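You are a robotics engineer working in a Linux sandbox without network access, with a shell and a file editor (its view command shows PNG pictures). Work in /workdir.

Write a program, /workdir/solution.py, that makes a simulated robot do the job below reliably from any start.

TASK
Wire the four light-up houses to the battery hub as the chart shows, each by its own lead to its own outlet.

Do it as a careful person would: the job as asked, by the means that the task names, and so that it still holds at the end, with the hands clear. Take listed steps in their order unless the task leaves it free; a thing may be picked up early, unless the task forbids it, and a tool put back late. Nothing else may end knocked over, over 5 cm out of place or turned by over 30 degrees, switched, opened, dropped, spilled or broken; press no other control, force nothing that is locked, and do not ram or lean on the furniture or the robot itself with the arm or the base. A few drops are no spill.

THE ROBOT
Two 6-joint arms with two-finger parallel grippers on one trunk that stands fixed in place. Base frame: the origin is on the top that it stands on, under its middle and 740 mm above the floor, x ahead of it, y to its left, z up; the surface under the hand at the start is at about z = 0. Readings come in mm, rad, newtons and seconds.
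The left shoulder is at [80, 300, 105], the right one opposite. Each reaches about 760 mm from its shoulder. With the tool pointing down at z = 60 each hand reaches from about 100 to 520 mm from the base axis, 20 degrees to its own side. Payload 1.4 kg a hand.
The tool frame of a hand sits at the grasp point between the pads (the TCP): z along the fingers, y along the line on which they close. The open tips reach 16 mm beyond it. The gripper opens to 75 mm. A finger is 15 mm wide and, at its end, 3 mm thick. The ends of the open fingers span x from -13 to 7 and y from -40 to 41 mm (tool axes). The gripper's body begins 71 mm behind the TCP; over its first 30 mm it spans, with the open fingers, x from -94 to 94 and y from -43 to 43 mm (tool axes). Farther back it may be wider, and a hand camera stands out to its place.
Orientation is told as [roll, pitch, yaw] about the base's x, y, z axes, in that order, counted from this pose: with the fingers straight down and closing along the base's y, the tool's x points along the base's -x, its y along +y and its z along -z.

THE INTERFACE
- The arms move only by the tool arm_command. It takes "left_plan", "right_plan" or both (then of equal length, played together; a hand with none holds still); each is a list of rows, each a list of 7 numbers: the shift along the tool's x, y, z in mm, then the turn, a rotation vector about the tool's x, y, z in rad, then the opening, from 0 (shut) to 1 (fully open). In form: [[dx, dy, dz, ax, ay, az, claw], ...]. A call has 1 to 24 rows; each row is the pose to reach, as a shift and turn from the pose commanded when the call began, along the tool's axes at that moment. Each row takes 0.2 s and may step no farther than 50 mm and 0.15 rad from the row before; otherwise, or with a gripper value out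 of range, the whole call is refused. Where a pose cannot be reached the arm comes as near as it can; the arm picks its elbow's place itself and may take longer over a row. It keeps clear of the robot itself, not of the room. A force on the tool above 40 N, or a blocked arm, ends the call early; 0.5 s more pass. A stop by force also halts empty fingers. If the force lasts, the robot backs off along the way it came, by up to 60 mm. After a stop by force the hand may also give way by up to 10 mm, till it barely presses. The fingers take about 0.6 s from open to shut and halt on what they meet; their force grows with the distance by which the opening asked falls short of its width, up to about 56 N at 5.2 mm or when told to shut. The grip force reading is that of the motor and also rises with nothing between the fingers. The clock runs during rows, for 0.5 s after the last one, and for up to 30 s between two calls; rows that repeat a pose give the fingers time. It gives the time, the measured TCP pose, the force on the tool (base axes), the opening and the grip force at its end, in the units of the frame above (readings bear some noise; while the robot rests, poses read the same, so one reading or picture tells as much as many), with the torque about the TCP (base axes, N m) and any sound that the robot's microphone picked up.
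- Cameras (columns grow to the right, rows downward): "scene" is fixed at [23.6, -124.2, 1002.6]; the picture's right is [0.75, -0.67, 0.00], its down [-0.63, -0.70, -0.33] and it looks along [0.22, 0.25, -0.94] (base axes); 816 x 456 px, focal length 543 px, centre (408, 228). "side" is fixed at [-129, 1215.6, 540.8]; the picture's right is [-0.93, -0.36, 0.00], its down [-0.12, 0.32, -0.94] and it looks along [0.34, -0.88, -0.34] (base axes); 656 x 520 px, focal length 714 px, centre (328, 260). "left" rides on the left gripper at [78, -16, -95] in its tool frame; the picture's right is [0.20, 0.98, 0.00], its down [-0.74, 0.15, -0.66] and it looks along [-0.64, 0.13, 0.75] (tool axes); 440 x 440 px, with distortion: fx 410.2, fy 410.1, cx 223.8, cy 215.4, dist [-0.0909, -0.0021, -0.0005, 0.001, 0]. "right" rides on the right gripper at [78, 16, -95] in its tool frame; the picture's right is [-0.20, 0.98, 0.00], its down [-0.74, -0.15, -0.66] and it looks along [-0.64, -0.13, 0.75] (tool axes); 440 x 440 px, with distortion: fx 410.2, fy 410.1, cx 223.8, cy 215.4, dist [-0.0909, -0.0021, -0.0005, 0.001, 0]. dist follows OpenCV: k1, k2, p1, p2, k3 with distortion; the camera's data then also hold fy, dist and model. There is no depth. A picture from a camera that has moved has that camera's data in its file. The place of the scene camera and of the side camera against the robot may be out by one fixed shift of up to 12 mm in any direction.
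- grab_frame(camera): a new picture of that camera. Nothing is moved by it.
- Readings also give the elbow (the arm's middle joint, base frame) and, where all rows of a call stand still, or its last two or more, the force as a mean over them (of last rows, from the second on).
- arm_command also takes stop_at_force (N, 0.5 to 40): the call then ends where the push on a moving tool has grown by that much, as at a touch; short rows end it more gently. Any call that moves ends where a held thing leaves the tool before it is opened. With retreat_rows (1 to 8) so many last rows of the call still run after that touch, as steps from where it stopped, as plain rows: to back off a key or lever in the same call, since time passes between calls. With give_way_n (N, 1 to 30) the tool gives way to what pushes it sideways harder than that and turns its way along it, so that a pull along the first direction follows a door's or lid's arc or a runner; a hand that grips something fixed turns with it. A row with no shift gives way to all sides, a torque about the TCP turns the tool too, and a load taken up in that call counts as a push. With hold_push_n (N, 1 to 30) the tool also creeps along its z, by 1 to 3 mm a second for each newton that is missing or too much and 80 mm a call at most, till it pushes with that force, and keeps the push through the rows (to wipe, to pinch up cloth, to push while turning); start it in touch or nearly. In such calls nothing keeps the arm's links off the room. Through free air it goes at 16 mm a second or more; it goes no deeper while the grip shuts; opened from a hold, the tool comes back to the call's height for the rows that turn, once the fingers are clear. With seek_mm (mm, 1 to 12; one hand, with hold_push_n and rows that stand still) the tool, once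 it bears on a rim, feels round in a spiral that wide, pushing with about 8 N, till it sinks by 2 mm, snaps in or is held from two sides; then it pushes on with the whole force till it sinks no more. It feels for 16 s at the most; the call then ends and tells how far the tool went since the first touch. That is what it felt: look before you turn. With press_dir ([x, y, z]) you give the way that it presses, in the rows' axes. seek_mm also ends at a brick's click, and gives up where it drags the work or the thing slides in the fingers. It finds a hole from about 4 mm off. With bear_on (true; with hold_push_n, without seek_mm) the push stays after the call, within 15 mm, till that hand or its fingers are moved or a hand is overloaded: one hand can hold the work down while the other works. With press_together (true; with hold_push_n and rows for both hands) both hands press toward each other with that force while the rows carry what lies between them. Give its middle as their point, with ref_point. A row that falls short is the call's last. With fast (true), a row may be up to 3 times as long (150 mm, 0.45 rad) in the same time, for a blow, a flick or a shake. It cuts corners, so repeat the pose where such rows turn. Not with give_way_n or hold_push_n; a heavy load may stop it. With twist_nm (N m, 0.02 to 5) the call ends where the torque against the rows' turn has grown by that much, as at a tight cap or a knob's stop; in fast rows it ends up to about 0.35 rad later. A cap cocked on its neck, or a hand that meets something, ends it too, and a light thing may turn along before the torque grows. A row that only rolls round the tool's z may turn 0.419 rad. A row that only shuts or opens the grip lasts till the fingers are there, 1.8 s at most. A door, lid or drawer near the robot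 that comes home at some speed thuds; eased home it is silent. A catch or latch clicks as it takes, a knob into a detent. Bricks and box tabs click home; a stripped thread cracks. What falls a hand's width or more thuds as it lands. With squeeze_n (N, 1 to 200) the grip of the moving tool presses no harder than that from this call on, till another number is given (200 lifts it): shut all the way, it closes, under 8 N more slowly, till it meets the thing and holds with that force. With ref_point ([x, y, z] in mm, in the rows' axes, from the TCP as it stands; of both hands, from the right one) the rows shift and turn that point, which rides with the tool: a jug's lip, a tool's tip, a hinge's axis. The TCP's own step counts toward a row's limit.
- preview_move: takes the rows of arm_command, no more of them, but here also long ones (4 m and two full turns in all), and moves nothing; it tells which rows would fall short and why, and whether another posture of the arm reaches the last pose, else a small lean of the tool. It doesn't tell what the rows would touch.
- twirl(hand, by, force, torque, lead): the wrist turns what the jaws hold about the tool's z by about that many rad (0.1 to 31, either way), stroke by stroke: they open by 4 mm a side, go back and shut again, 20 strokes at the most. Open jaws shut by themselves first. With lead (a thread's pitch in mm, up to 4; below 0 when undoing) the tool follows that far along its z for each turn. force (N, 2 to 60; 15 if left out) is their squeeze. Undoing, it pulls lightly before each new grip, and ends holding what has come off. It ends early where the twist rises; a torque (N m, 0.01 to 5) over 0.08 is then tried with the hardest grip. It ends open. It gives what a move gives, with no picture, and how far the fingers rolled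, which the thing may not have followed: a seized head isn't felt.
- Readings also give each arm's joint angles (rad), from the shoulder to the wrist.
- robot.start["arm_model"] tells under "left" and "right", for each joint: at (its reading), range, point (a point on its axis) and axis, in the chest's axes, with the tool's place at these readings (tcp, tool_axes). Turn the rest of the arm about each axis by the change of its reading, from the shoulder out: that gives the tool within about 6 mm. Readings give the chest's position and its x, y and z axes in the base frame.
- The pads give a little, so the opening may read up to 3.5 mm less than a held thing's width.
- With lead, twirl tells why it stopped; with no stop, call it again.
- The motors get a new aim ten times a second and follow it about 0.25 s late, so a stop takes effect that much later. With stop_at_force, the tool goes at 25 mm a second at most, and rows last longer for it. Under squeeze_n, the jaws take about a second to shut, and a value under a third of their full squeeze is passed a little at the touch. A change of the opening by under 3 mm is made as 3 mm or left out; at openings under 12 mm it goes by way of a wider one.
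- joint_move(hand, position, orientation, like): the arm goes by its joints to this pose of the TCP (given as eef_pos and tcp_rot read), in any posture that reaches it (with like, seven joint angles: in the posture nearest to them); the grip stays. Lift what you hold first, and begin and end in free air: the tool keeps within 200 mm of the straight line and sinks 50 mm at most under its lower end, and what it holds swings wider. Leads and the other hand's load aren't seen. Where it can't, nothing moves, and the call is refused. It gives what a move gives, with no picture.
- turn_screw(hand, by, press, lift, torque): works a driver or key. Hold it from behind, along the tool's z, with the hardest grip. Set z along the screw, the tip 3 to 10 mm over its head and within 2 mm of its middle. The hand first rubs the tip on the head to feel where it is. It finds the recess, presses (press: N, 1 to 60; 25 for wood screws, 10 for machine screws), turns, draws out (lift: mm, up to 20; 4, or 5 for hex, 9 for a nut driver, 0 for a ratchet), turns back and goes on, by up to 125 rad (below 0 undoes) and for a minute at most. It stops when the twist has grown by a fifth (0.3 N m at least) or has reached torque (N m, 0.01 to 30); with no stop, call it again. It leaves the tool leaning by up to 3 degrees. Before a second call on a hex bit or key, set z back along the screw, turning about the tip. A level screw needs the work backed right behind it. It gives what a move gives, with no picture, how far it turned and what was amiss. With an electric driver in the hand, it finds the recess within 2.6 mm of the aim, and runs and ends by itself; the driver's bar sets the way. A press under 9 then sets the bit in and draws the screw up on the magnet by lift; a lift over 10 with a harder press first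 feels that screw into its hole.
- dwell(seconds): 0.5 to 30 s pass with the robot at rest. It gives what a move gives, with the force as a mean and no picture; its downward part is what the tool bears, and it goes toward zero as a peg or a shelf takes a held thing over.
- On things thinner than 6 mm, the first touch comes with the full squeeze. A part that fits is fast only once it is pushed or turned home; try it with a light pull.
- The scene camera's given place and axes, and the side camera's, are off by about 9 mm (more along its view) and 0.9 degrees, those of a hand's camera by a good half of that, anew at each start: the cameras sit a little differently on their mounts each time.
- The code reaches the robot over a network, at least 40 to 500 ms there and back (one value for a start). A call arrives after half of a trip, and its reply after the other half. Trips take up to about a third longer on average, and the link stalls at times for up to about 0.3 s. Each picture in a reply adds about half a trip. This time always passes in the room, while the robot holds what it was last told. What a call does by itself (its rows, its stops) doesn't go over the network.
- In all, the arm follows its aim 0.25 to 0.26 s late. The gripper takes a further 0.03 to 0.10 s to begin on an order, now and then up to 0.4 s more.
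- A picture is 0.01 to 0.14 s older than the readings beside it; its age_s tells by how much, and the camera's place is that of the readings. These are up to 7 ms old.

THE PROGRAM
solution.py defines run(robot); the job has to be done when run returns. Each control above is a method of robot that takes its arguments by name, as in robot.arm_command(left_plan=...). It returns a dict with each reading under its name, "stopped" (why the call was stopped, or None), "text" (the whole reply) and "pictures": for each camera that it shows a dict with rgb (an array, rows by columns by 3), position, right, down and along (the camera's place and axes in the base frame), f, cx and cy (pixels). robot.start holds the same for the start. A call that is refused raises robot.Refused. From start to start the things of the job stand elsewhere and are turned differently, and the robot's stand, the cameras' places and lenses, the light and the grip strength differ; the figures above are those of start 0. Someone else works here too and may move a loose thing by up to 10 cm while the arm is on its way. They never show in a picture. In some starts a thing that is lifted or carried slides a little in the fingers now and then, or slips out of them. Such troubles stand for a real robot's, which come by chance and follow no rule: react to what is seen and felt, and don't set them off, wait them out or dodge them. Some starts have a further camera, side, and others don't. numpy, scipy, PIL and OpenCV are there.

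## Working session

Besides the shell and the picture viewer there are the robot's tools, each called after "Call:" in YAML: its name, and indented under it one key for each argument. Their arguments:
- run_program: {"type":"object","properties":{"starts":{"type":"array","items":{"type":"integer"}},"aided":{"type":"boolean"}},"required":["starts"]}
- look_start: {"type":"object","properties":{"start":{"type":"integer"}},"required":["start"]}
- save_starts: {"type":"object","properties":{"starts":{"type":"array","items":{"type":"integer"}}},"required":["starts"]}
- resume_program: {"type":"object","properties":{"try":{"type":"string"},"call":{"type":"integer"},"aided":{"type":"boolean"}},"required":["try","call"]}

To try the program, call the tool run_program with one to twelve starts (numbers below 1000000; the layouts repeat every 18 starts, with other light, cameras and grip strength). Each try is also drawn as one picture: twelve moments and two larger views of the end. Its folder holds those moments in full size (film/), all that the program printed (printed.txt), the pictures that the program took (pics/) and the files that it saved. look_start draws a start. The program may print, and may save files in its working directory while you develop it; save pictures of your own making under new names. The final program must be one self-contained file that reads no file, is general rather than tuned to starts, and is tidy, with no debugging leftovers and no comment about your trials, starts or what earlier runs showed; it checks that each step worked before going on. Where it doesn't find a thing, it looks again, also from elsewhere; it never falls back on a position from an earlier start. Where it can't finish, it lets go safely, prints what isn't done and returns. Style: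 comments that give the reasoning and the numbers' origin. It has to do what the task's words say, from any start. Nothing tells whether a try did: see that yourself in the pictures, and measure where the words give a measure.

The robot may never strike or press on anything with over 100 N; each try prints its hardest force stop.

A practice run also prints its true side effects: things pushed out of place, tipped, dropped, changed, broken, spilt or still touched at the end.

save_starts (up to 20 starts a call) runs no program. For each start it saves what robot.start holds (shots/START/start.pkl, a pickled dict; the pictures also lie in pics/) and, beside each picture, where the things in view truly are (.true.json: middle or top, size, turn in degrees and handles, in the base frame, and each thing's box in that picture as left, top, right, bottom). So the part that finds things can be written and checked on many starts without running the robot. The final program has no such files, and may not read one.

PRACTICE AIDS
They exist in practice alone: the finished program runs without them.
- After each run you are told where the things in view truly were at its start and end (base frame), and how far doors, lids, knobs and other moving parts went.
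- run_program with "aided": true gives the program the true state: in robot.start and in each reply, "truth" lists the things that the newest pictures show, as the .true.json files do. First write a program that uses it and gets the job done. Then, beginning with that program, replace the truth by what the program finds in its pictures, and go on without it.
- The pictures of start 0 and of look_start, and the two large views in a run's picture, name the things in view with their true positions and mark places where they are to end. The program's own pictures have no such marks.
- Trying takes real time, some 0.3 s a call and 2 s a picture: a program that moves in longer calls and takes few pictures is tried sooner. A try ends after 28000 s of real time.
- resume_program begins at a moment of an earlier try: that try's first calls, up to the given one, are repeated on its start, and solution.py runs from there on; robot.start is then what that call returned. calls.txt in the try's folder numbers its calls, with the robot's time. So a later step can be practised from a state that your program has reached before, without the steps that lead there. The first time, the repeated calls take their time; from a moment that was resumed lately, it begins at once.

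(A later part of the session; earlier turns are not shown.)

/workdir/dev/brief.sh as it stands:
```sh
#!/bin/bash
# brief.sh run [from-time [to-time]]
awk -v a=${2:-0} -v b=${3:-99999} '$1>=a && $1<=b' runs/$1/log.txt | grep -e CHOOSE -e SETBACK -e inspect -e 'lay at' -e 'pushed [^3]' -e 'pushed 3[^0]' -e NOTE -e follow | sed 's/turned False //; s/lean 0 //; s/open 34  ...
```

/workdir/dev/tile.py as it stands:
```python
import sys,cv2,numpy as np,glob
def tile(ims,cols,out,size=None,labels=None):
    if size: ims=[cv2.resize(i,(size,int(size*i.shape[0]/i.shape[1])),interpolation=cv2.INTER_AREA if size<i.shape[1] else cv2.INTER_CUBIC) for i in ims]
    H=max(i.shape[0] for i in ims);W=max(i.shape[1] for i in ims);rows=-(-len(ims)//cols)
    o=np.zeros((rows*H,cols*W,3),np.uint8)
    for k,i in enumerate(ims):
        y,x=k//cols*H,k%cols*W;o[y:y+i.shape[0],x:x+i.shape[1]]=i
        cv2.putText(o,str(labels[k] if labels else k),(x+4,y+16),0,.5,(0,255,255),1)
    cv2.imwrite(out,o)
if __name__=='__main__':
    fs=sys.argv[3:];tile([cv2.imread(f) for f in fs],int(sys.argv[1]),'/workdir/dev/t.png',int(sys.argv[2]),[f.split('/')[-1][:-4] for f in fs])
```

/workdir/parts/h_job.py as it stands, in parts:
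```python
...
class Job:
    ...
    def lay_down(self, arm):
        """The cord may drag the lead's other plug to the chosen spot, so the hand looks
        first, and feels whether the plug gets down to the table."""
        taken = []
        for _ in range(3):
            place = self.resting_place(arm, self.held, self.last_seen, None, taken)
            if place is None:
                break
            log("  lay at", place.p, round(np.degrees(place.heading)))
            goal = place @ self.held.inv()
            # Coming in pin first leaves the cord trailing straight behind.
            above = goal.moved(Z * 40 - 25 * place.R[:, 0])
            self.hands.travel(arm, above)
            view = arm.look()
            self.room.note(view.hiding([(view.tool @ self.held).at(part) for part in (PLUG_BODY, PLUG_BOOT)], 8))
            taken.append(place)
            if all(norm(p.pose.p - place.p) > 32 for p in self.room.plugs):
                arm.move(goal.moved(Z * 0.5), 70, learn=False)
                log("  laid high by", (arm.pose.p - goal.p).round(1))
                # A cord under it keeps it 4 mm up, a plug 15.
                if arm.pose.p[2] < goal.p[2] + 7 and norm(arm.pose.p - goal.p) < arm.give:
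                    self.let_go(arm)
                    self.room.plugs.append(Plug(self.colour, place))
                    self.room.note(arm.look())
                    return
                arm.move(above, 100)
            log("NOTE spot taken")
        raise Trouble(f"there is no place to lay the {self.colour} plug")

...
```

```bash
cd /workdir && bash dev/brief.sh 027_start14 | tail -90; cat dev/t_multi.py dev/lib.py
```

```text
 741 v191 NOTE cords [11. 12. 2. 11] landing -10
 764 v199 SETBACK a cord holds the left hand back
 764 v200 lay at [340. 260. 7.5] -34
 773 v202 CHOOSE red [344. 258. 7] -52 left its house 2.0
 820 v220 inspect red its house [0.7 -0. -0.3] [2. 0. 1.7] support 0.89 99 inside 1.0
 820 v220 NOTE orders [('bw', 0.0), ('wb', 2.8)]
 820 v220 CHOOSE blue [259. 523. -1] 100 left outlet 2 1.5
 850 v226 NOTE hanging {'yellow'} 6
 886 v237 inspect blue outlet 2 [0.2 -0.3 0.3] [-0.1 0.4 0.6] support 1.0 103 inside 1.0
 886 v237 CHOOSE blue [228. 523. 7] 4 left its house 2.6
 892 v238 SETBACK the blue plug is no longer where it was
 892 v238 CHOOSE blue [409. 502. 3] -2 left its house 3.7
 904 v243 SETBACK the fingers do not get down by the blue plug
 911 v244 CHOOSE blue [403. 501. 7] -2 left lean 0.3 open 26 its house 3.2
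 915 v245 NOTE cords [10. 11. 4. 5. 6. 7. 8. 9. 10. 11. 12. 13. 14. 15. 16. 17. 18. 19. 20. 1. 2. 3. 4. 5. 6. 7. 8. 9. 10. 11. 12.
 921 v249 SETBACK the fingers do not get down by the blue plug
 944 v255 NOTE no grip []
 947 v256 follow blue 27 [292. 423. 3] True
 952 v257 follow blue 49 [346. 502. 3] False
 952 v257 CHOOSE cord blue end [346. 502. 3] at [299. 507. 3] to [180. 480. 7.5] left tilt 0.3 open 17
 967 v263 NOTE pinched 2.2
 986 v265 follow blue 22 [223. 517. 3] True
 989 v266 follow blue 14 [198. 449. 3] False
 989 v266 CHOOSE cord blue end [347. 514. 3] at [312. 517. 3] to [200. 520. 7.5] left tilt 0.3 turned True open 17
 1006 v273 NOTE pinched 2.2
 1019 v274 CHOOSE blue [353. 548. 5] 10 left lean 0.15 open 26 its house 3.0
 1042 v286 NOTE hanging {'white'} 2
 1048 v287 SETBACK no clear way for the left hand
 1050 v288 lay at [180. 520. 7.5] 0
 1065 v289 NOTE spot taken
 1065 v289 lay at [300. 180. 7.5] -69
 1085 v290 NOTE spot taken
 1085 v290 lay at [220. 220. 7.5] 17
 1097 v291 NOTE spot taken
 1118 v296 NOTE no grip [[163,285, 9], -56)]
 1118 v296 SETBACK no hand can get at the blue cord
 1118 v296 NOTE no grip [[163,285, 9], -56)]
 1118 v296 SETBACK no hand can get at the blue cord
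 1118 v296 NOTE no grip [[163,285, 9], -56)]
 1118 v296 SETBACK no hand can get at the blue cord
 1134 v300 NOTE orders [('bw', 0.0), ('wb', 0.0)]
 1144 v303 CHOOSE white [240. 559. 8] -30 left outlet 3 1.8
 1160 v309 SETBACK the fingers do not get down by the white plug
 1187 v315 NOTE no grip []
 1190 v316 follow white 39 [132. 643. 3] True
 1192 v317 follow white 16 [208. 595. 3] True
 1196 v318 follow white 10 [258. 574. 3] False
 1196 v318 CHOOSE cord white end [258. 574. 3] at [213. 592. 3] to [180. 700. 7.5] left tilt 0.3 open 17
 1212 v325 NOTE pinched 2.7
 1226 v326 CHOOSE white [217. 687. 8] -10 left its house 3.2
 1272 v344 inspect white its house [0.9 0.2 0.1] [0.2 0.8 0.1] support 1.0 97 inside 1.0
 1272 v344 CHOOSE white [213. 596. 10] -30 left outlet 3 2.1
 1276 v345 SETBACK the white plug is no longer where it was
 1276 v345 CHOOSE white [264. 533. 8] -25 left outlet 3 1.6
 1295 v350 SETBACK a cord holds the left hand back
 1295 v351 lay at [200. 520. 7.5] 0
 1310 v352 CHOOSE white [265. 548. -4] -6 left lean -0.15 open 26 outlet 3 3.1
 1351 v364 inspect white outlet 3 [0. -0.2 0.3] [-1. 0.1 0.4] support 1.0 103 inside 1.0
 1351 v364 NOTE orders [('b', 0.0)]
 1351 v364 NOTE no grip [[165,284, 6], -56)]
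 1351 v364 SETBACK no hand can get at the blue cord
 1351 v364 NOTE no grip [[165,284, 6], -56)]
 1351 v364 SETBACK no hand can get at the blue cord
 1351 v364 NOTE no grip [[165,284, 6], -56)]
 1351 v364 SETBACK no hand can get at the blue cord
 1351 v364 NOTE no grip [[165,284, 6], -56)]
 1351 v364 SETBACK no hand can get at the blue cord
 1351 v364 NOTE no grip [[165,284, 6], -56)]
 1351 v364 SETBACK no hand can get at the blue cord
 1351 v364 NOTE no grip [[165,284, 6], -56)]
 1351 v364 SETBACK no hand can get at the blue cord
 1351 v364 NOTE no grip [[165,284, 6], -56)]
 1351 v364 SETBACK no hand can get at the blue cord
 1351 v364 NOTE no grip [[165,284, 6], -56)]
 1351 v364 SETBACK no hand can get at the blue cord
 1351 v364 NOTE orders [('b', 0.0)]
 1351 v364 NOTE no grip [[165,284, 6], -56)]
 1351 v364 SETBACK no hand can get at the blue cord
 1351 v364 NOTE no grip [[165,284, 6], -56)]
 1351 v364 SETBACK no hand can get at the blue cord
 1351 v364 NOTE no grip [[165,284, 6], -56)]
 1351 v364 SETBACK no hand can get at the blue cord
 1351 v364 NOTE no grip [[165,284, 6], -56)]
 1351 v364 SETBACK no hand can get at the blue cord
 1351 v364 NOTE no grip [[165,284, 6], -56)]
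 1351 v364 SETBACK no hand can get at the blue cord
 1351 v364 NOTE no grip [[165,284, 6], -56)]
 1351 v364 SETBACK no hand can get at the blue cord
 1351 v364 NOTE no grip [[165,284, 6], -56)]
 1351 v364 SETBACK no hand can get at the blue cord
exec(open('/workdir/dev/lib.py').read())
# usage: cols size run:ids run:ids
cols=int(sys.argv[1]);size=int(sys.argv[2]);ims=[];tags=[]
for a in sys.argv[3:]:
    run,ids=a.split(':');pick=[]
    for s in ids.split(','): pick+=list(range(int(s.split('-')[0]),int(s.split('-')[1])+1)) if '-' in s else [int(s)]
    R=raw_views(run)
    for i in pick:
        ims.append(R[i][1][...,::-1].copy());tags.append(run[:3]+'/'+run[9:]+' '+R[i][0])
tile(ims,cols,'/workdir/dev/t.png',size,tags)
import glob,json,pickle,sys,os,time
for f in sorted(glob.glob('/workdir/parts/*.py')): exec(compile(open(f).read(),f,'exec'))
sys.path.insert(0,'/workdir/dev')
from tile import tile
np.set_printoptions(suppress=True,precision=2,linewidth=170)
def loadpic(f):
    j=json.load(open(f[:-4]+'.json'));j['rgb']=cv2.imread(f)[...,::-1].copy();return j
def tool_of(r,side): return Pose(r[side+'_eef_pos'],Rotation.from_euler('xyz',r[side+'_tcp_rot']).as_matrix()@TOOL_DOWN)
def draw(view,items,z=2,crop=None,mask=True):
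    im=np.clip(view.rgb,0,255).astype(np.uint8)[...,::-1].copy()
    if mask: im[(view.free<.5)&(cv2.dilate(view.free,np.ones((3,3)))>.5)]=(255,128,0)
    pts=[]
    for shape,pose in items:
        f=find_edges(view,shape(view,pose),pose,2)
        if f is None: continue
        P,n,t,tr,g=f;uv=view.project(pose.at(P));pts+=list(zip(uv,(tr>.5)&(abs(((uv-t)*n).sum(1))<1)))
    lo=np.zeros(2,int)
    if crop and pts:
        U=np.array([p[0] for p in pts]);lo=np.maximum(U.min(0)-crop,0).astype(int);hi=(U.max(0)+crop).astype(int);im=im[lo[1]:hi[1],lo[0]:hi[0]]
    im=cv2.resize(im,None,fx=z,fy=z,interpolation=cv2.INTER_CUBIC)
    for q,o in pts: cv2.circle(im,tuple(((q-lo+.5)*z).astype(int).tolist()),1,(0,255,0) if o else (255,0,255),-1)
    return im
def joint_cal(items,make,params,free,iters=4,reach=2.5):
    """items: [view,pose,extra]; refine poses and the shape's parameters together"""
    for it in range(iters):
        H=np.zeros((len(free),len(free)));b=np.zeros(len(free));sup=[]
        for item in items:
            v,pose,ex=item;sh=make(ex,**params);fit=fit_shape(v,sh,pose,spread_of([50,50,50,.1,.1,.1]),(reach,2));item[1]=pose=fit.pose;sup.append(fit.support)
            P,n,t,tr,g=find_edges(v,sh(v,pose),pose,reach);W=pose.at(P);uv=v.project(W);m=((uv-t)*n).sum(1)
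            G=np.stack([((v.project(W+.1*e)-uv)*n).sum(1)/.1 for e in (X,Y,Z)],1);G=np.c_[G,np.cross(W-pose.p,G)]
            D=[]
            for k in free:
                g2=make(ex,**dict(params,**{k:params[k]+.1}))(v,pose);d=np.zeros(len(P))
                for gi,(P2,n2,_) in enumerate(g2):
                    s=g==gi
                    if not s.any() or not len(P2): continue
                    u2=v.project(pose.at(P2));j=(np.linalg.norm(uv[s][:,None]-u2,axis=2)+20*(1-n[s]@n2.T)).argmin(1)
                    d[s]=np.clip(((u2[j]-uv[s])*(n[s]+n2[j])/2).sum(1)/.1,-8,8)
                D.append(d)
            D=np.array(D).T;w=tr/(1+(m/.6)**2);A=G.T@(G*w[:,None])+np.diag([1e-4]*3+[50]*3);B=G.T@(D*w[:,None]);Ai=np.linalg.inv(A)
            H+=D.T@(D*w[:,None])-B.T@Ai@B;b+=D.T@(w*m)-B.T@Ai@(G.T@(w*m))
        st=-np.linalg.solve(H+np.eye(len(free))*.5,b)
        for k,s in zip(free,st): params[k]=round(float(params[k]+np.clip(s,-1,1)),2)
        print(params,'support',np.round(np.mean(sup),3),np.round(np.min(sup),2))
    return params
def load_run(pattern,tag=None):
    out=[]
    for f in sorted(glob.glob('/workdir/runs/'+pattern+'/pics.pkl')):
        for p in pickle.load(open(f,'rb')):
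            p['run']=f.split('/')[-2]
            if tag is None or p['tag']==tag: out.append(p)
    return out
EYES={}
def view_of(p):
    key=(p['run'],p['side']);mount=Pose(*p['mount'])
    if key not in EYES:
        EYES[key]=find_camera(loadpic(f'/workdir/runs/{key[0]}/pics/000_{key[1]}.png'),mount,75.)
        if EYES[key] is None:
            q=[q for q in load_run(p['run'],'finger') if q['side']==p['side']][0];EYES[key]=find_camera(q,mount,q['width']);print('start picture failed',key)
    tool=camera_pose(p)@mount.inv();v=View(p,tool@EYES[key]);v.tool=tool;v.width=p['width']
    w0=v;v=v.hiding([tool.at(q) for q in finger_parts(v.width)+[FINGER_RAILS]],2);v.whole=w0
    return v
COL=['red','yellow','blue','white']
def log(*a,when=True): pass
def raw_views(run):
    f=open(f'/workdir/runs/{run}/views.pkl','rb');out=[]
    while True:
        try: x=pickle.load(f)
        except Exception: return out
        out+=x if isinstance(x,list) else [x]
def load_views(run,pick=None):
    out=[];R=raw_views(run)
    for tag,rgb,cp,cR,tp,tR,f,c,dist,w in (R if pick is None else [R[i] for i in pick if i<len(R)]):
        v=View(dict(rgb=rgb,f=f[0],fy=f[1],cx=c[0]+.5,cy=c[1]+.5,dist=dist),Pose(cp,cR));v.tool=Pose(tp,tR);v.width=w;v.tag=tag
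        w0=v;v=v.hiding([v.tool.at(q) for q in finger_parts(w)+[FINGER_RAILS]],2);v.whole=w0;out.append(v)
    return out
def sheet(run,cols=4,pick=None,size=None):
    V=load_views(run,pick)
    tile([v.rgb.clip(0,255).astype(np.uint8)[...,::-1].copy() for v in V],cols,'/workdir/dev/t.png',size,[v.tag for v in V])
```

```bash
cd /workdir && python3 dev/t_multi.py 4 400 027_start16:282-285,324,325 027_start14:286-296
```

```text
(no output)
```

View /workdir/dev/t.png

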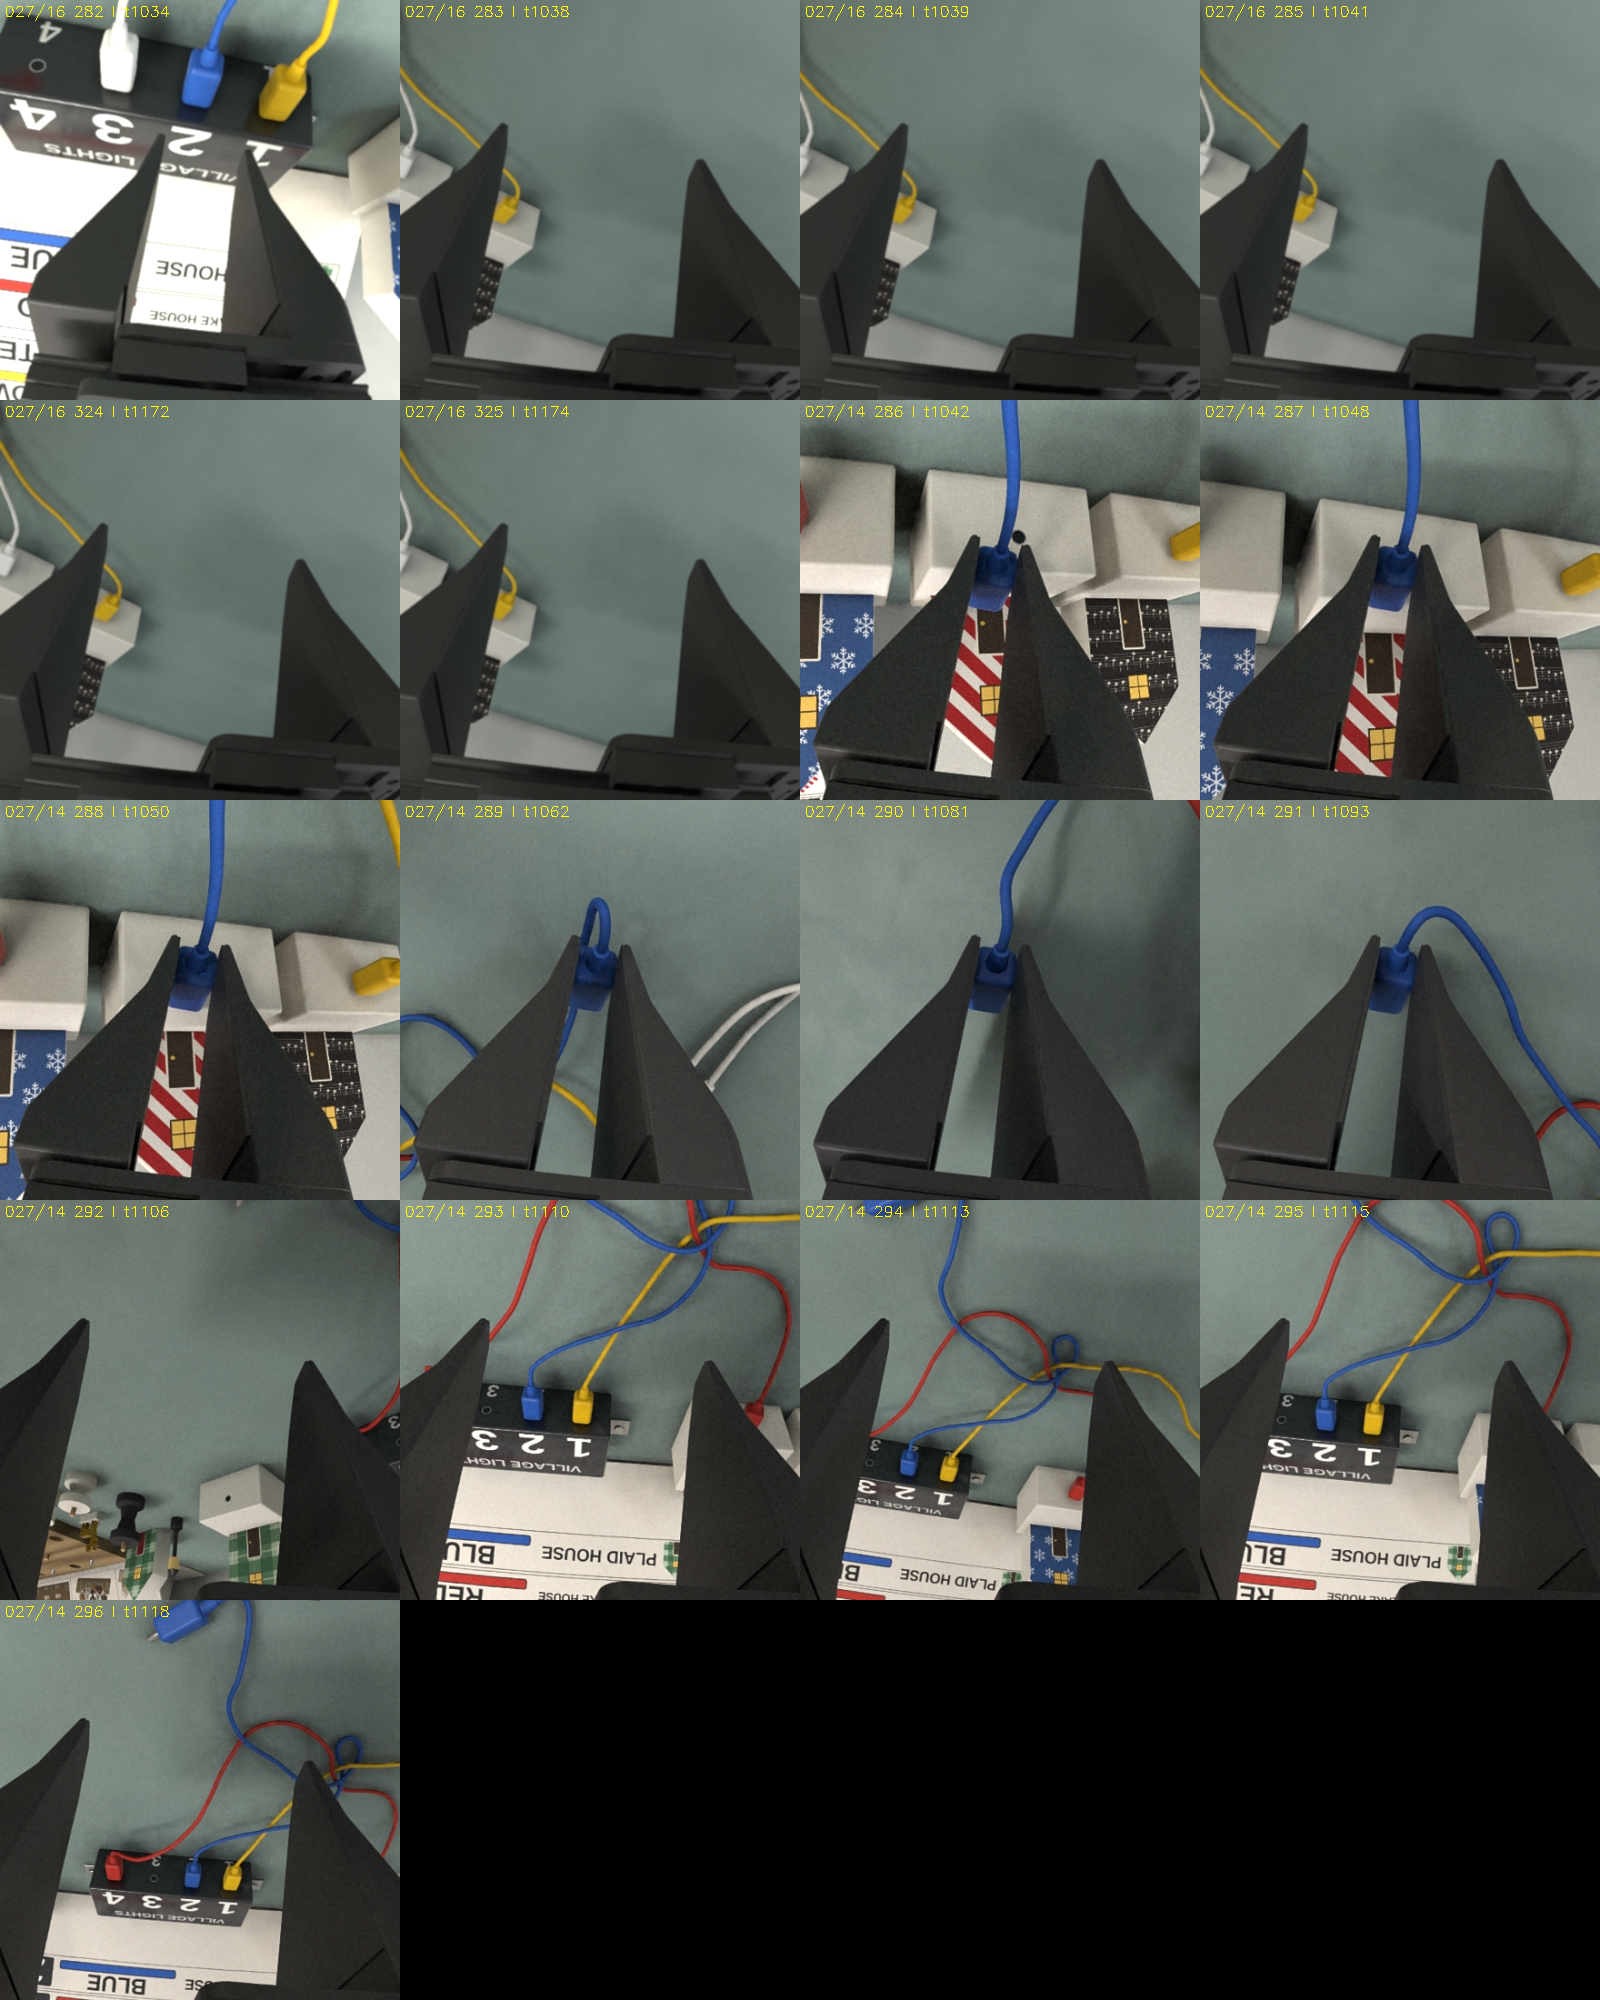

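```bash
cd /workdir && awk '$1>=1030 && $1<=1120' runs/027_start14/log.txt | cut -c1-200; grep -h "laid high" runs/027_*/log.txt | awk '{$1="";$2="";print}' | tr '\n' ';' | sed 's/laid high by//g; s/  */ /g'
```

```text
 1030 v279      fit [356.  547.2   5.6] 9 0.9 74
 1030 v279    down 0 -10 miss [7.1 2.1 0.2] [0.3 -1.8 -0.6]
 1031 v280      fit [354.1 548.7   5.9] 10 0.92 75
 1031 v280    down 0 -10 miss [7.5 0.9 0.2] [0.4 -1.4 -0. ]
 1033 v281      fit [356.7 547.8   5.7] 9 0.9 75
 1033 v281    down 0 0 miss [16.7  1.9 -0.1] [0.6 -2.6 -1.4]
 1034 v282      fit [356.1 547.3   5.8] 9 0.87 76
 1034 v282    down 0 0 miss [16.3  1.5  0.3] [0.6 -2.9 -0.7]
 1036 v283      fit [356.6 547.4   5.7] 10 0.9 75
 1036 v283    down 0 0 miss [16.3  1.4  0.3] [0.6 -2.9 -0.6]
 1038 v284      fit [357.2 547.5   5.8] 9 0.88 75
 1038 v284    down 0 0 miss [16.3  1.3  0.2] [0.7 -3.  -0.6]
 1039 v285     hold [-7.9 -0.1  0.6] [1.2 -6.5 -0.6] w 14.3 known 0.02 best 0.31 122
 1042 v286     hold [4.6 -0.2 -2.6] [-2.4 -34.1   1.9] w 14.3 known 0.28 best 0.45 108
 1042 v286 NOTE hanging {'white'} 2
 1048 v287     hold [7.8 -0.1  0.6] [-0.7 -48.3   1.7] w 14.0 known 0.39 best 0.71 98
 1048 v287 SETBACK no clear way for the left hand
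 1050 v288     hold [8.4 -0.1  7.9] [3.8 -48.6   4.7] w 14.0 known 0.72 best 0.79 94
 1050 v288   lay at [180.  520.    7.5] 0
 1052 v288     leg 8.6
 1054 v288     leg 10.0
 1056 v288     leg 9.5
 1059 v288     leg 11.2
 1060 v288     leg 14.1
 1062 v288     leg 10.5
 1062 v288   travel left 3 legs to [149. 522.  63] miss [7.6  1.2 -7.1]
 1064 v289   laid high by [-2.5  8.2 17.9]
 1065 v289 NOTE spot taken
 1065 v289   lay at [300.  180.    7.5] -69
 1067 v289     leg 7.7
 1069 v289     leg 8.6
 1071 v289     leg 6.7
 1072 v289     leg 6.8
 1074 v289     leg 6.3
 1076 v289     leg 7.1
 1078 v289     leg 7.5
 1080 v289     leg 7.3
 1081 v289     leg 8.1
 1081 v289   travel left 3 legs to [290. 210.  63] miss [0.9  1.8 -7.9]
 1083 v290   laid high by [-1.3 14.5 18.3]
 1085 v290 NOTE spot taken
 1085 v290   lay at [220.  220.    7.5] 17
 1086 v290     leg 6.0
 1088 v290     leg 6.4
 1092 v290     leg 9.0
 1093 v290     leg 8.4
 1093 v290   travel left 3 legs to [190. 213.  63] miss [3.3  2.3 -7.4]
 1095 v291   laid high by [-7.3 -3.  14.6]
 1097 v291 NOTE spot taken
 1106 v291   travel left 1 legs to [171. 247. 144] miss [1.1  2.5 -2.5]
 1106 v292  hunt blue [200.  220.    7.5] True
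 1110 v292   travel left 1 legs to [261. 360. 144] miss [2.   0.4 -1. ]
 1110 v293  hunt blue [300.  360.    7.5] True
 1113 v293   travel left 1 legs to [161. 353. 144] miss [-1.4 -1.5 -2.7]
 1113 v294  hunt blue [200.  360.    7.5] True
 1115 v294   travel left 1 legs to [241. 359. 144] miss [2.4 1.3 0.5]
 1115 v295  hunt blue [280.  360.    7.5] True
 1118 v295   travel left 1 legs to [161. 299. 144] miss [-0.9  0.6 -1.4]
 1118 v296  hunt blue [200.  300.    7.5] True
 1118 v296    note blue [[163,285, 9], -56, 0.77, 71)]
 1118 v296 NOTE no grip [[163,285, 9], -56)]
 1118 v296 SETBACK no hand can get at the blue cord
 1118 v296 NOTE no grip [[163,285, 9], -56)]
 1118 v296 SETBACK no hand can get at the blue cord
 1118 v296 NOTE no grip [[163,285, 9], -56)]
 1118 v296 SETBACK no hand can get at the blue cord
 [-2.1 7.9 6.2]; [-0.7 2.8 5.9]; [-2.4 -3.5 -1.2]; [1.7 16.9 6.9]; [3.5 15.5 6.1]; [2.3 32.6 6.6]; [-7.7 -3.5 5.7]; [-3.8 -5.9 3.5]; [-2.7 -2.5 6. ]; [-0.6 -0. 0.3]; [-4.8 1.1 3. ]; [0.7 0.1 0.6]; [-1.1 -4.6 1.6]; [-2.2 -1.8 0.7]; [-1.2 7.2 4. ]; [-5.2 16.2 3.6]; [-3.4 2.2 3.1]; [-2.9 -1.4 0.3]; [-0.3 -1. 0.9]; [-2.9 0.6 0.8]; [-1.8 2.1 0.2]; [-1.7 0.7 -0.4]; [-1.6 1.2 1.2]; [0. 0.9 -0.2]; [-2.3 -0.3 -0.4]; [1.4 0.7 -0.2]; [0.8 0.7 1.3]; [-2.8 -0.6 1. ]; [-3.4 -3.3 0.9]; [-0.9 -0.8 1.2]; [0.2 -4.5 -0.5]; [-2.5 8.2 17.9]; [-1.3 14.5 18.3]; [-7.3 -3. 14.6]; [0.9 -1. 9.2]; [-0.8 -1.1 1. ]; [-2.5 -2.4 1.3]; [3.1 11.1 7.6]; [1.9 10. 8.1]; [2.6 4.6 7. ]; [-4.8 -4.4 4.2]; [1.2 0.2 0.7]; [-0.3 -0.6 1. ]; [1.4 1.9 6. ]; [0.2 1. -0.2]; [-1.1 2.1 2.8]; [1.1 0.3 3. ]; [-3.9 3.5 3. ]; [-1.1 8.2 3.6]; [-4.8 -3.5 1.1]; [-5.8 4.2 4.1]; [-2.7 -0.1 1.8]; [0.8 0.2 0.6]; [-0.6 -1.4 0.6]; [-0.7 0.5 3.9]; [-0.8 -7.9 3.2]; [0.3 -4.5 3.2]; [-0.4 0. 0.7]; [-2.5 2.4 0.8]; [0.7 0.1 2. ]; [-0.7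 -7.8 2.9]; [-4.2 -6.6 2.4]; [-1.2 4.2 4. ]; [-3.9 -2.6 3. ]; [-0.4 4.4 1.2]; [-3.7 -0.4 2.9]; [-0.7 -0. 4. ]; [-0.9 0.8 0.2]; [-1.3 0.8 -0.7]; [-4.2 2.4 1.8]; [2.2 -3.6 1.7]; [-0. -2. 0.4]; [-1.6 -4.3 0.6]; [-3.4 -2.9 1.3]; [-5.1 3. 1.4]; [-3.3 1.2 2.4]; [0.2 0.5 1.6]; [-1.8 2.3 3.6]; [0.2 -0.9 0.5]; [-1.7 -2.2 2.6]; [-2. -1. -0.1]; [-2. -3.8 1.2]; [-3.1 -2.2 1.4]; [-1.6 1.1 2.6];
```

```bash
cd /workdir && bash dev/brief.sh 027_start16 0 990
```

```text
 94 v17 NOTE orders [('wyrb', 5.8), ('wryb', 6.7), ('rwyb', 10.6), ('wrby', 12.4)]
 94 v17 CHOOSE blue [250. 209. 7] -88 left None 4.1
 110 v24 lay at [280. -180. 7.5] -34
 132 v25 NOTE spot taken
 132 v25 lay at [220. 360. 7.5] -52
 163 v27 CHOOSE blue [208. 190. 7] -88 left None 4.4
 170 v28 SETBACK the blue plug is no longer where it was
 170 v28 CHOOSE white [339. 168. 8] -59 left its house 0.6
 215 v45 inspect white its house [-0.9 0.2 0.3] [-0. -0.9 -0. ] support 0.98 86 inside 1.0
 215 v45 CHOOSE white [300. 120. 8] -69 left outlet 3 1.6
 256 v58 inspect white outlet 3 [-0.9 -0.2 0.5] [-0.8 -0.9 -0.3] support 1.0 84 inside 1.0
 260 v59 NOTE orders [('yrb', 0.0), ('ryb', 0.9), ('rby', 7.9), ('ybr', 8.9)]
 260 v59 CHOOSE yellow [227. -41. 8] 125 right outlet 1 2.5
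 318 v77 inspect yellow outlet 1 [0.4 -0.1 0.2] [0.5 0.1 0.4] support 1.0 95 inside 1.0
 318 v77 CHOOSE yellow [180. -52. 9] 127 right None 4.6
 340 v82 lay at [240. -20. 7.5] 17
 352 v84 CHOOSE yellow [235. -19. 10] 22 left its house 2.4
 365 v85 NOTE cords [10. 11] landing -5
 410 v98 inspect yellow its house [1.3 0.3 -0.7] [1.6 0.8 0.7] support 0.96 85 inside 1.0
 410 v98 NOTE orders [('rb', 0.0), ('br', 5.5)]
 410 v98 CHOOSE red [354. -83. 8] 60 right outlet 4 0.9
 420 v99 SETBACK the red plug is no longer where it was
 425 v101 CHOOSE red [290. 95. 12] -64 left its house 4.1
 440 v102 NOTE cords [10. 11] landing 0
 458 v109 SETBACK a cord holds the left hand back
 458 v110 lay at [260. -40. 7.5] -69
 473 v111 CHOOSE red [279. 82. 10] -112 left its house 1.7
 522 v128 NOTE missed [-5.6 1.4 2.1]
 522 v128 SETBACK the red plug sits askew in the fingers
 524 v129 lay at [200. 40. 7.5] -103
 540 v130 NOTE spot taken
 540 v130 lay at [200. -20. 7.5] -103
 549 v131 NOTE spot taken
 549 v131 lay at [260. -40. 7.5] -86
 555 v132 NOTE spot taken
 563 v133 CHOOSE red [256. -16. 4] -89 left lean -0.15 open 26 its house 2.9
 587 v145 SETBACK the fingers do not get down by the red plug
 599 v147 follow red 4 [264. -62. 3] False
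 599 v147 SETBACK no hand can get at the red cord
 599 v147 CHOOSE red [255. -16. 2] 87 right lean 0.15 open 26 outlet 4 3.0
 650 v164 NOTE missed [0.3 -2.2 0.8]
 665 v172 NOTE missed [0.3 -1.8 -1. ]
 678 v178 NOTE missed [0.3 -1.1 -0.6]
 689 v183 NOTE missed [-0.2 1.1 -0.7]
 707 v189 pushed 36
 709 v190 pushed 42
 714 v192 inspect red outlet 4 [-8.3 -0.3 -0.2] [-1.2 0.2 -0.5] support 0.18 108 inside 0.57
 714 v192 SETBACK the red plug is not home in outlet 4
 717 v193 inspect blue outlet 2 [-3.3 -0.3 0. ] [-0.8 -0. -0.3] support 0.12 82 inside 0.0
 717 v193 inspect red outlet 4 [-2. -0.4 0.1] [0.4 -0.6 -1.3] support 0.32 77 inside 0.23
 717 v193 inspect white outlet 3 [-0.2 0.4 0.2] [1.7 -0.1 -0.8] support 0.95 78 inside 0.88
 717 v193 inspect yellow outlet 1 [-0.9 -0.3 0.3] [-1.7 -1. 0.5] support 1.0 88 inside 1.0
 721 v194 CHOOSE red [365. -71. 12] -168 right tilt 0.1 turned True lean 0.15 open 26 None 5.2
 736 v201 lay at [340. -120. 7.5] 103
 749 v203 CHOOSE red [395. -54. 5] 164 right turned True lean 0.15 open 26 None 4.9
 766 v210 lay at [300. -80. 7.5] -103
 783 v212 CHOOSE red [333. -111. 9] 177 right turned True None 5.2
 799 v219 lay at [220. -120. 7.5] -103
 820 v222 NOTE orders [('rb', 0.0), ('br', 4.0)]
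 820 v222 CHOOSE red [230. -39. 13] -157 left None 4.5
 835 v223 SETBACK the red plug needs another grip
 835 v223 CHOOSE red [215. -130. 6] -114 left None 4.4
 841 v224 NOTE cords [10. 11] landing -5
 853 v230 lay at [180. 20. 7.5] -103
 861 v231 NOTE spot taken
 861 v231 lay at [220. -240. 7.5] -103
 885 v234 CHOOSE red [242. -162. 7] -71 right tilt 0.1 None 4.8
 905 v240 lay at [240. -240. 7.5] -17
 920 v242 CHOOSE blue [144. 218. 6] -159 left tilt 0.1 lean -0.3 open 26 None 7.1
 947 v250 lay at [180. 100. 7.5] -69
 962 v252 CHOOSE blue [178. 102. 10] -77 left tilt 0.1 None 5.0
 976 v260 lay at [180. 60. 7.5] -69
 984 v262 CHOOSE blue [182. 61. 10] -77 left outlet 2 4.9
```

```bash
cd /workdir && grep -e errors -e fixtures runs/027_start16/log.txt; awk '$1>=94 && $1<=170' runs/027_start16/log.txt | cut -c1-170; awk '$1>=473 && $1<=565' runs/027_start16/log.txt | cut -c1-170
```

```text
   60 v12  fixtures [[419,301, 0], (0.1), 184, 244), [418,402, 0], (0.1), 187, 242), [419,201, 0], (0.0), 188, 235), [419,-210, 0], (0.1), 183, 225), [419, 1, 0], (-0.0), 429, 0)]
   60 v12  errors [[-0.36  0.62 -0.44  2.38 -0.82  0.81  3.94  1.9   1.77]
   94 v16    travel left 1 legs to [212. 230. 130] miss [-0.   0.1 -0.2]
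   94 v17   hunt blue [240.  220.    7.5] True
   94 v17     note blue [[250,209, 7], -88, 0.92, 75), [207,191, 8], -87, 0.91, 81)]
   94 v17     note white [[338,166, 7], -58, 0.94, 45)]
   94 v17  NOTE orders [('wyrb', 5.8), ('wryb', 6.7), ('rwyb', 10.6), ('wrby', 12.4)]
   94 v17  CHOOSE blue [250. 209.   7] -88 left tilt 0.5 turned False lean 0 open 34 None 4.1
   99 v17    travel left 1 legs to [250. 231.  63] miss [1.9 -0.4  1.5]
   99 v18     note blue [[251,207, 6], -88, 0.95, 67), [208,190, 7], -88, 0.94, 56)]
   99 v18     note white [[311,129, 7], -59, 0.75, 40), [339,168, 8], -59, 0.7, 33)]
  102 v19       fit [250.9 205.4   6.3] -88 0.95 69
  102 v19     down 19 0 miss [3.2 -0.3  0.1] [-0.3  0.2 -0.4]
  104 v20       fit [251.2 206.    6.9] -88 0.94 72
  104 v20     down 0 0 miss [3.9 2.8 0.6] [0.5  0.  -0.3]
  105 v21       fit [251.7 206.2   7.1] -88 0.95 72
  105 v21     down 0 0 miss [3.8 2.6 0.7] [0.4 -0.4 -0.3]
  106 v22       fit [251.7 206.2   7.2] -88 0.96 73
  106 v22     down 0 0 miss [1.6 -0.2  0.5] [-0.3  0.   0. ]
  108 v23      hold [-0.2 -0.1  1.4] [-1.5  0.9 -0.5] w 14.0 known 0.32 best 0.99 85
  110 v24      hold [0.3 0.  1.1] [-1.7  0.3 -0.8] w 14.0 known 0.99 best 0.99 84
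  110 v24    lay at [280.  -180.     7.5] -34
  127 v24    travel left 3 legs to [253. -162.   60] miss [0.1  0.6 -0.1]
  127 v25     note red [[355,-88, 9], 73, 0.83, 42)]
  130 v25    laid high by [0.9 -1.   9.2]
  132 v25  NOTE spot taken
  132 v25    lay at [220.  360.    7.5] -52
  156 v25    travel left 3 legs to [199. 385.  60] miss [-0.  -0.7 -0.9]
  158 v26    laid high by [-0.8 -1.1  1. ]
  163 v27     note blue [[207,364, 9], -71, 0.95, 86)]
  163 v27  CHOOSE blue [208. 190.   7] -88 left tilt 0.5 turned False lean 0 open 34 None 4.4
  170 v27    travel left 3 legs to [207. 213.  63] miss [0.6 0.2 0.6]
  170 v28     note blue [[169,205, 9], -110, 0.97, 81)]
  170 v28  SETBACK the blue plug is no longer where it was
  170 v28  CHOOSE white [339. 168.   8] -59 left tilt 0.5 turned False lean 0 open 34 its house 0.6
  473 v110   travel left 1 legs to [291.  68. 130] miss [-1.4  0.2 -2. ]
  473 v111  hunt red [300.   40.    7.5] True
  473 v111    note red [[292,42, 5], -70, 0.94, 60), [279,82,10], -112, 0.68, 58)]
  473 v111 CHOOSE red [279.  82.  10] -112 left tilt 0.5 turned False lean 0 open 34 its house 1.7
  476 v111   travel left 1 legs to [288. 101.  67] miss [0.2 -1.4 -0.9]
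  476 v112    note red [[280,81, 8], -113, 0.84, 69), [289,34, 4], -64, 0.71, 48)]
  479 v113      fit [277.7  78.2   8. ] -114 0.84 67
  479 v113    down 19 0 miss [4.3 1.6 1.3] [0.  -1.6 -0.4]
  480 v114      fit [279.4  80.    8. ] -114 0.84 69
  480 v114    down 19 0 miss [1.3 1.3 0.2] [-0.1 -0.6 -0. ]
  482 v115      fit [279.1  79.2   7.8] -114 0.74 71
  482 v115    down 0 0 miss [3.4  4.7 -1.2] [0.7 -0.2 -0. ]
  483 v116      fit [278.6  79.5   8.7] -114 0.78 72
  483 v116    down 0 0 miss [2.1  4.4 -0.7] [0.7  0.6 -0.1]
  484 v117      fit [278.9  79.9   8.9] -114 0.78 72
  484 v117    down 0 0 miss [2.2  4.  -0.8] [0.7  0.7 -0.1]
  486 v118      fit [278.8  79.6   8.8] -114 0.79 71
  486 v118    down 0 0 miss [2.1  3.8 -0.8] [0.6  0.2 -0.2]
  488 v119     hold [-0.3 -0.  -0.5] [-1.8  2.2 -0.1] w 14.0 known 0.42 best 0.86 89
  489 v120     hold [0.5  0.  -0.8] [-2.1  1.1 -0.6] w 14.0 known 0.87 best 0.87 87
  500 v120   travel left 3 legs to [299. 200.  71] miss [2.  -1.3 -1. ]
  500 v121     hold [1.3  0.1 -1.4] [-2.1  1.2 -1.4] w 14.0 known 0.74 best 0.76 86
  501 v122     sight [421.  203.   -0.1] [0.1 0.7 0.9] 0.89 102
  501 v122    tip [-41.3  -3.4   9.8] [-0.4 -1.  -1.1]
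  503 v123     hold [7.6 -0.3 -7.3] [-0.2 -24.1   0.3] w 14.0 known 0.46 best 0.62 94
  503 v123     sight [420.9 203.1  -0.1] [-0.   0.7  0.9] 0.88 113
  503 v123    tip [-13.   -2.2   3.8] [2.1 -25.6   0.6]
  509 v124     hold [1.4 -0.1 -0.6] [-3.5 -5.3 -3.9] w 14.0 known 0.16 best 0.7 87
  509 v124     sight [420.5 202.8  -0.6] [-0.2  0.3  0.4] 0.9 93
  509 v124    tip [-16.6  -2.8   2.7] [-3.9 20.8 -2.9]
  514 v125     hold [-3.5  0.3  3. ] [-7.5 -12.4  -3.9] w 14.0 known 0.31 best 0.59 95
  514 v125     sight [420.8 201.    0. ] [0.2 0.1 0.8] 0.9 103
  514 v125    tip [-7.5  3.3  4.4] [-4.1 -7.3 -0.3]
  516 v126     hold [-3.8  0.2  3.1] [-11.8 -14.   -3.3] w 14.0 known 0.46 best 0.65 96
  516 v126     sight [420.8 200.6  -0.6] [0.2 0.2 0.8] 0.82 108
  516 v126    tip [-3.7  1.   1.5] [-3.8 -2.1  0.7]
  518 v127     hold [-3.8  0.2  3.1] [-11.8 -14.   -3.3] w 14.0 known 0.61 best 0.66 96
  518 v127     sight [420.5 201.   -0.9] [0.3 -0.   0.8] 0.79 115
  518 v127    tip [-3.3 -0.7 -0.2] [0.1 -0.1  0.1]
  522 v128     hold [-3.8  0.2  3.1] [-11.8 -14.   -3.3] w 14.0 known 0.67 best 0.71 96
  522 v128     sight [423.4 203.9  -0.7] [0.3 -0.2  1.4] 0.86 105
  522 v128    tip [-5.6  1.4  2.1] [1.3  2.2 -1.2]
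  522 v128 NOTE missed [-5.6  1.4  2.1]
  522 v128 SETBACK the red plug sits askew in the fingers
  524 v129     hold [-0.1 -0.4  0.9] [-3.3 -9.1 -3. ] w 14.0 known 0.22 best 0.62 89
  524 v129   lay at [200.   40.    7.5] -103
  536 v129   travel left 3 legs to [206.  70.  61] miss [1.8  0.6 -1.8]
  538 v130   laid high by [3.1 11.1  7.6]
  540 v130 NOTE spot taken
  540 v130   lay at [200.  -20.    7.5] -103
  545 v130   travel left 3 legs to [206.  10.  61] miss [0.5  1.2 -1.1]
  547 v131   laid high by [1.9 10.   8.1]
  549 v131 NOTE spot taken
  549 v131   lay at [260.  -40.    7.5] -86
  551 v131   travel left 1 legs to [257. -10.  61] miss [0.6  0.8 -0.9]
  553 v132   laid high by [2.6 4.6 7. ]
  555 v132 NOTE spot taken
  563 v132   travel left 1 legs to [247.   6. 130] miss [1.5  1.9 -0.7]
  563 v133  hunt red [260.  -20.    7.5] True
  563 v133    note red [[256,-57, 0], -78, 0.85, 54), [256,-16, 4], -89, 0.78, 72)]
  563 v133 CHOOSE red [256. -16.   4] -89 left tilt 0.5 turned False lean -0.15 open 26 its house 2.9
```

```bash
cd /workdir && python3 dev/t_multi.py 5 330 027_start16:17,24-28,111,117-133
```

```text
(no output)
```

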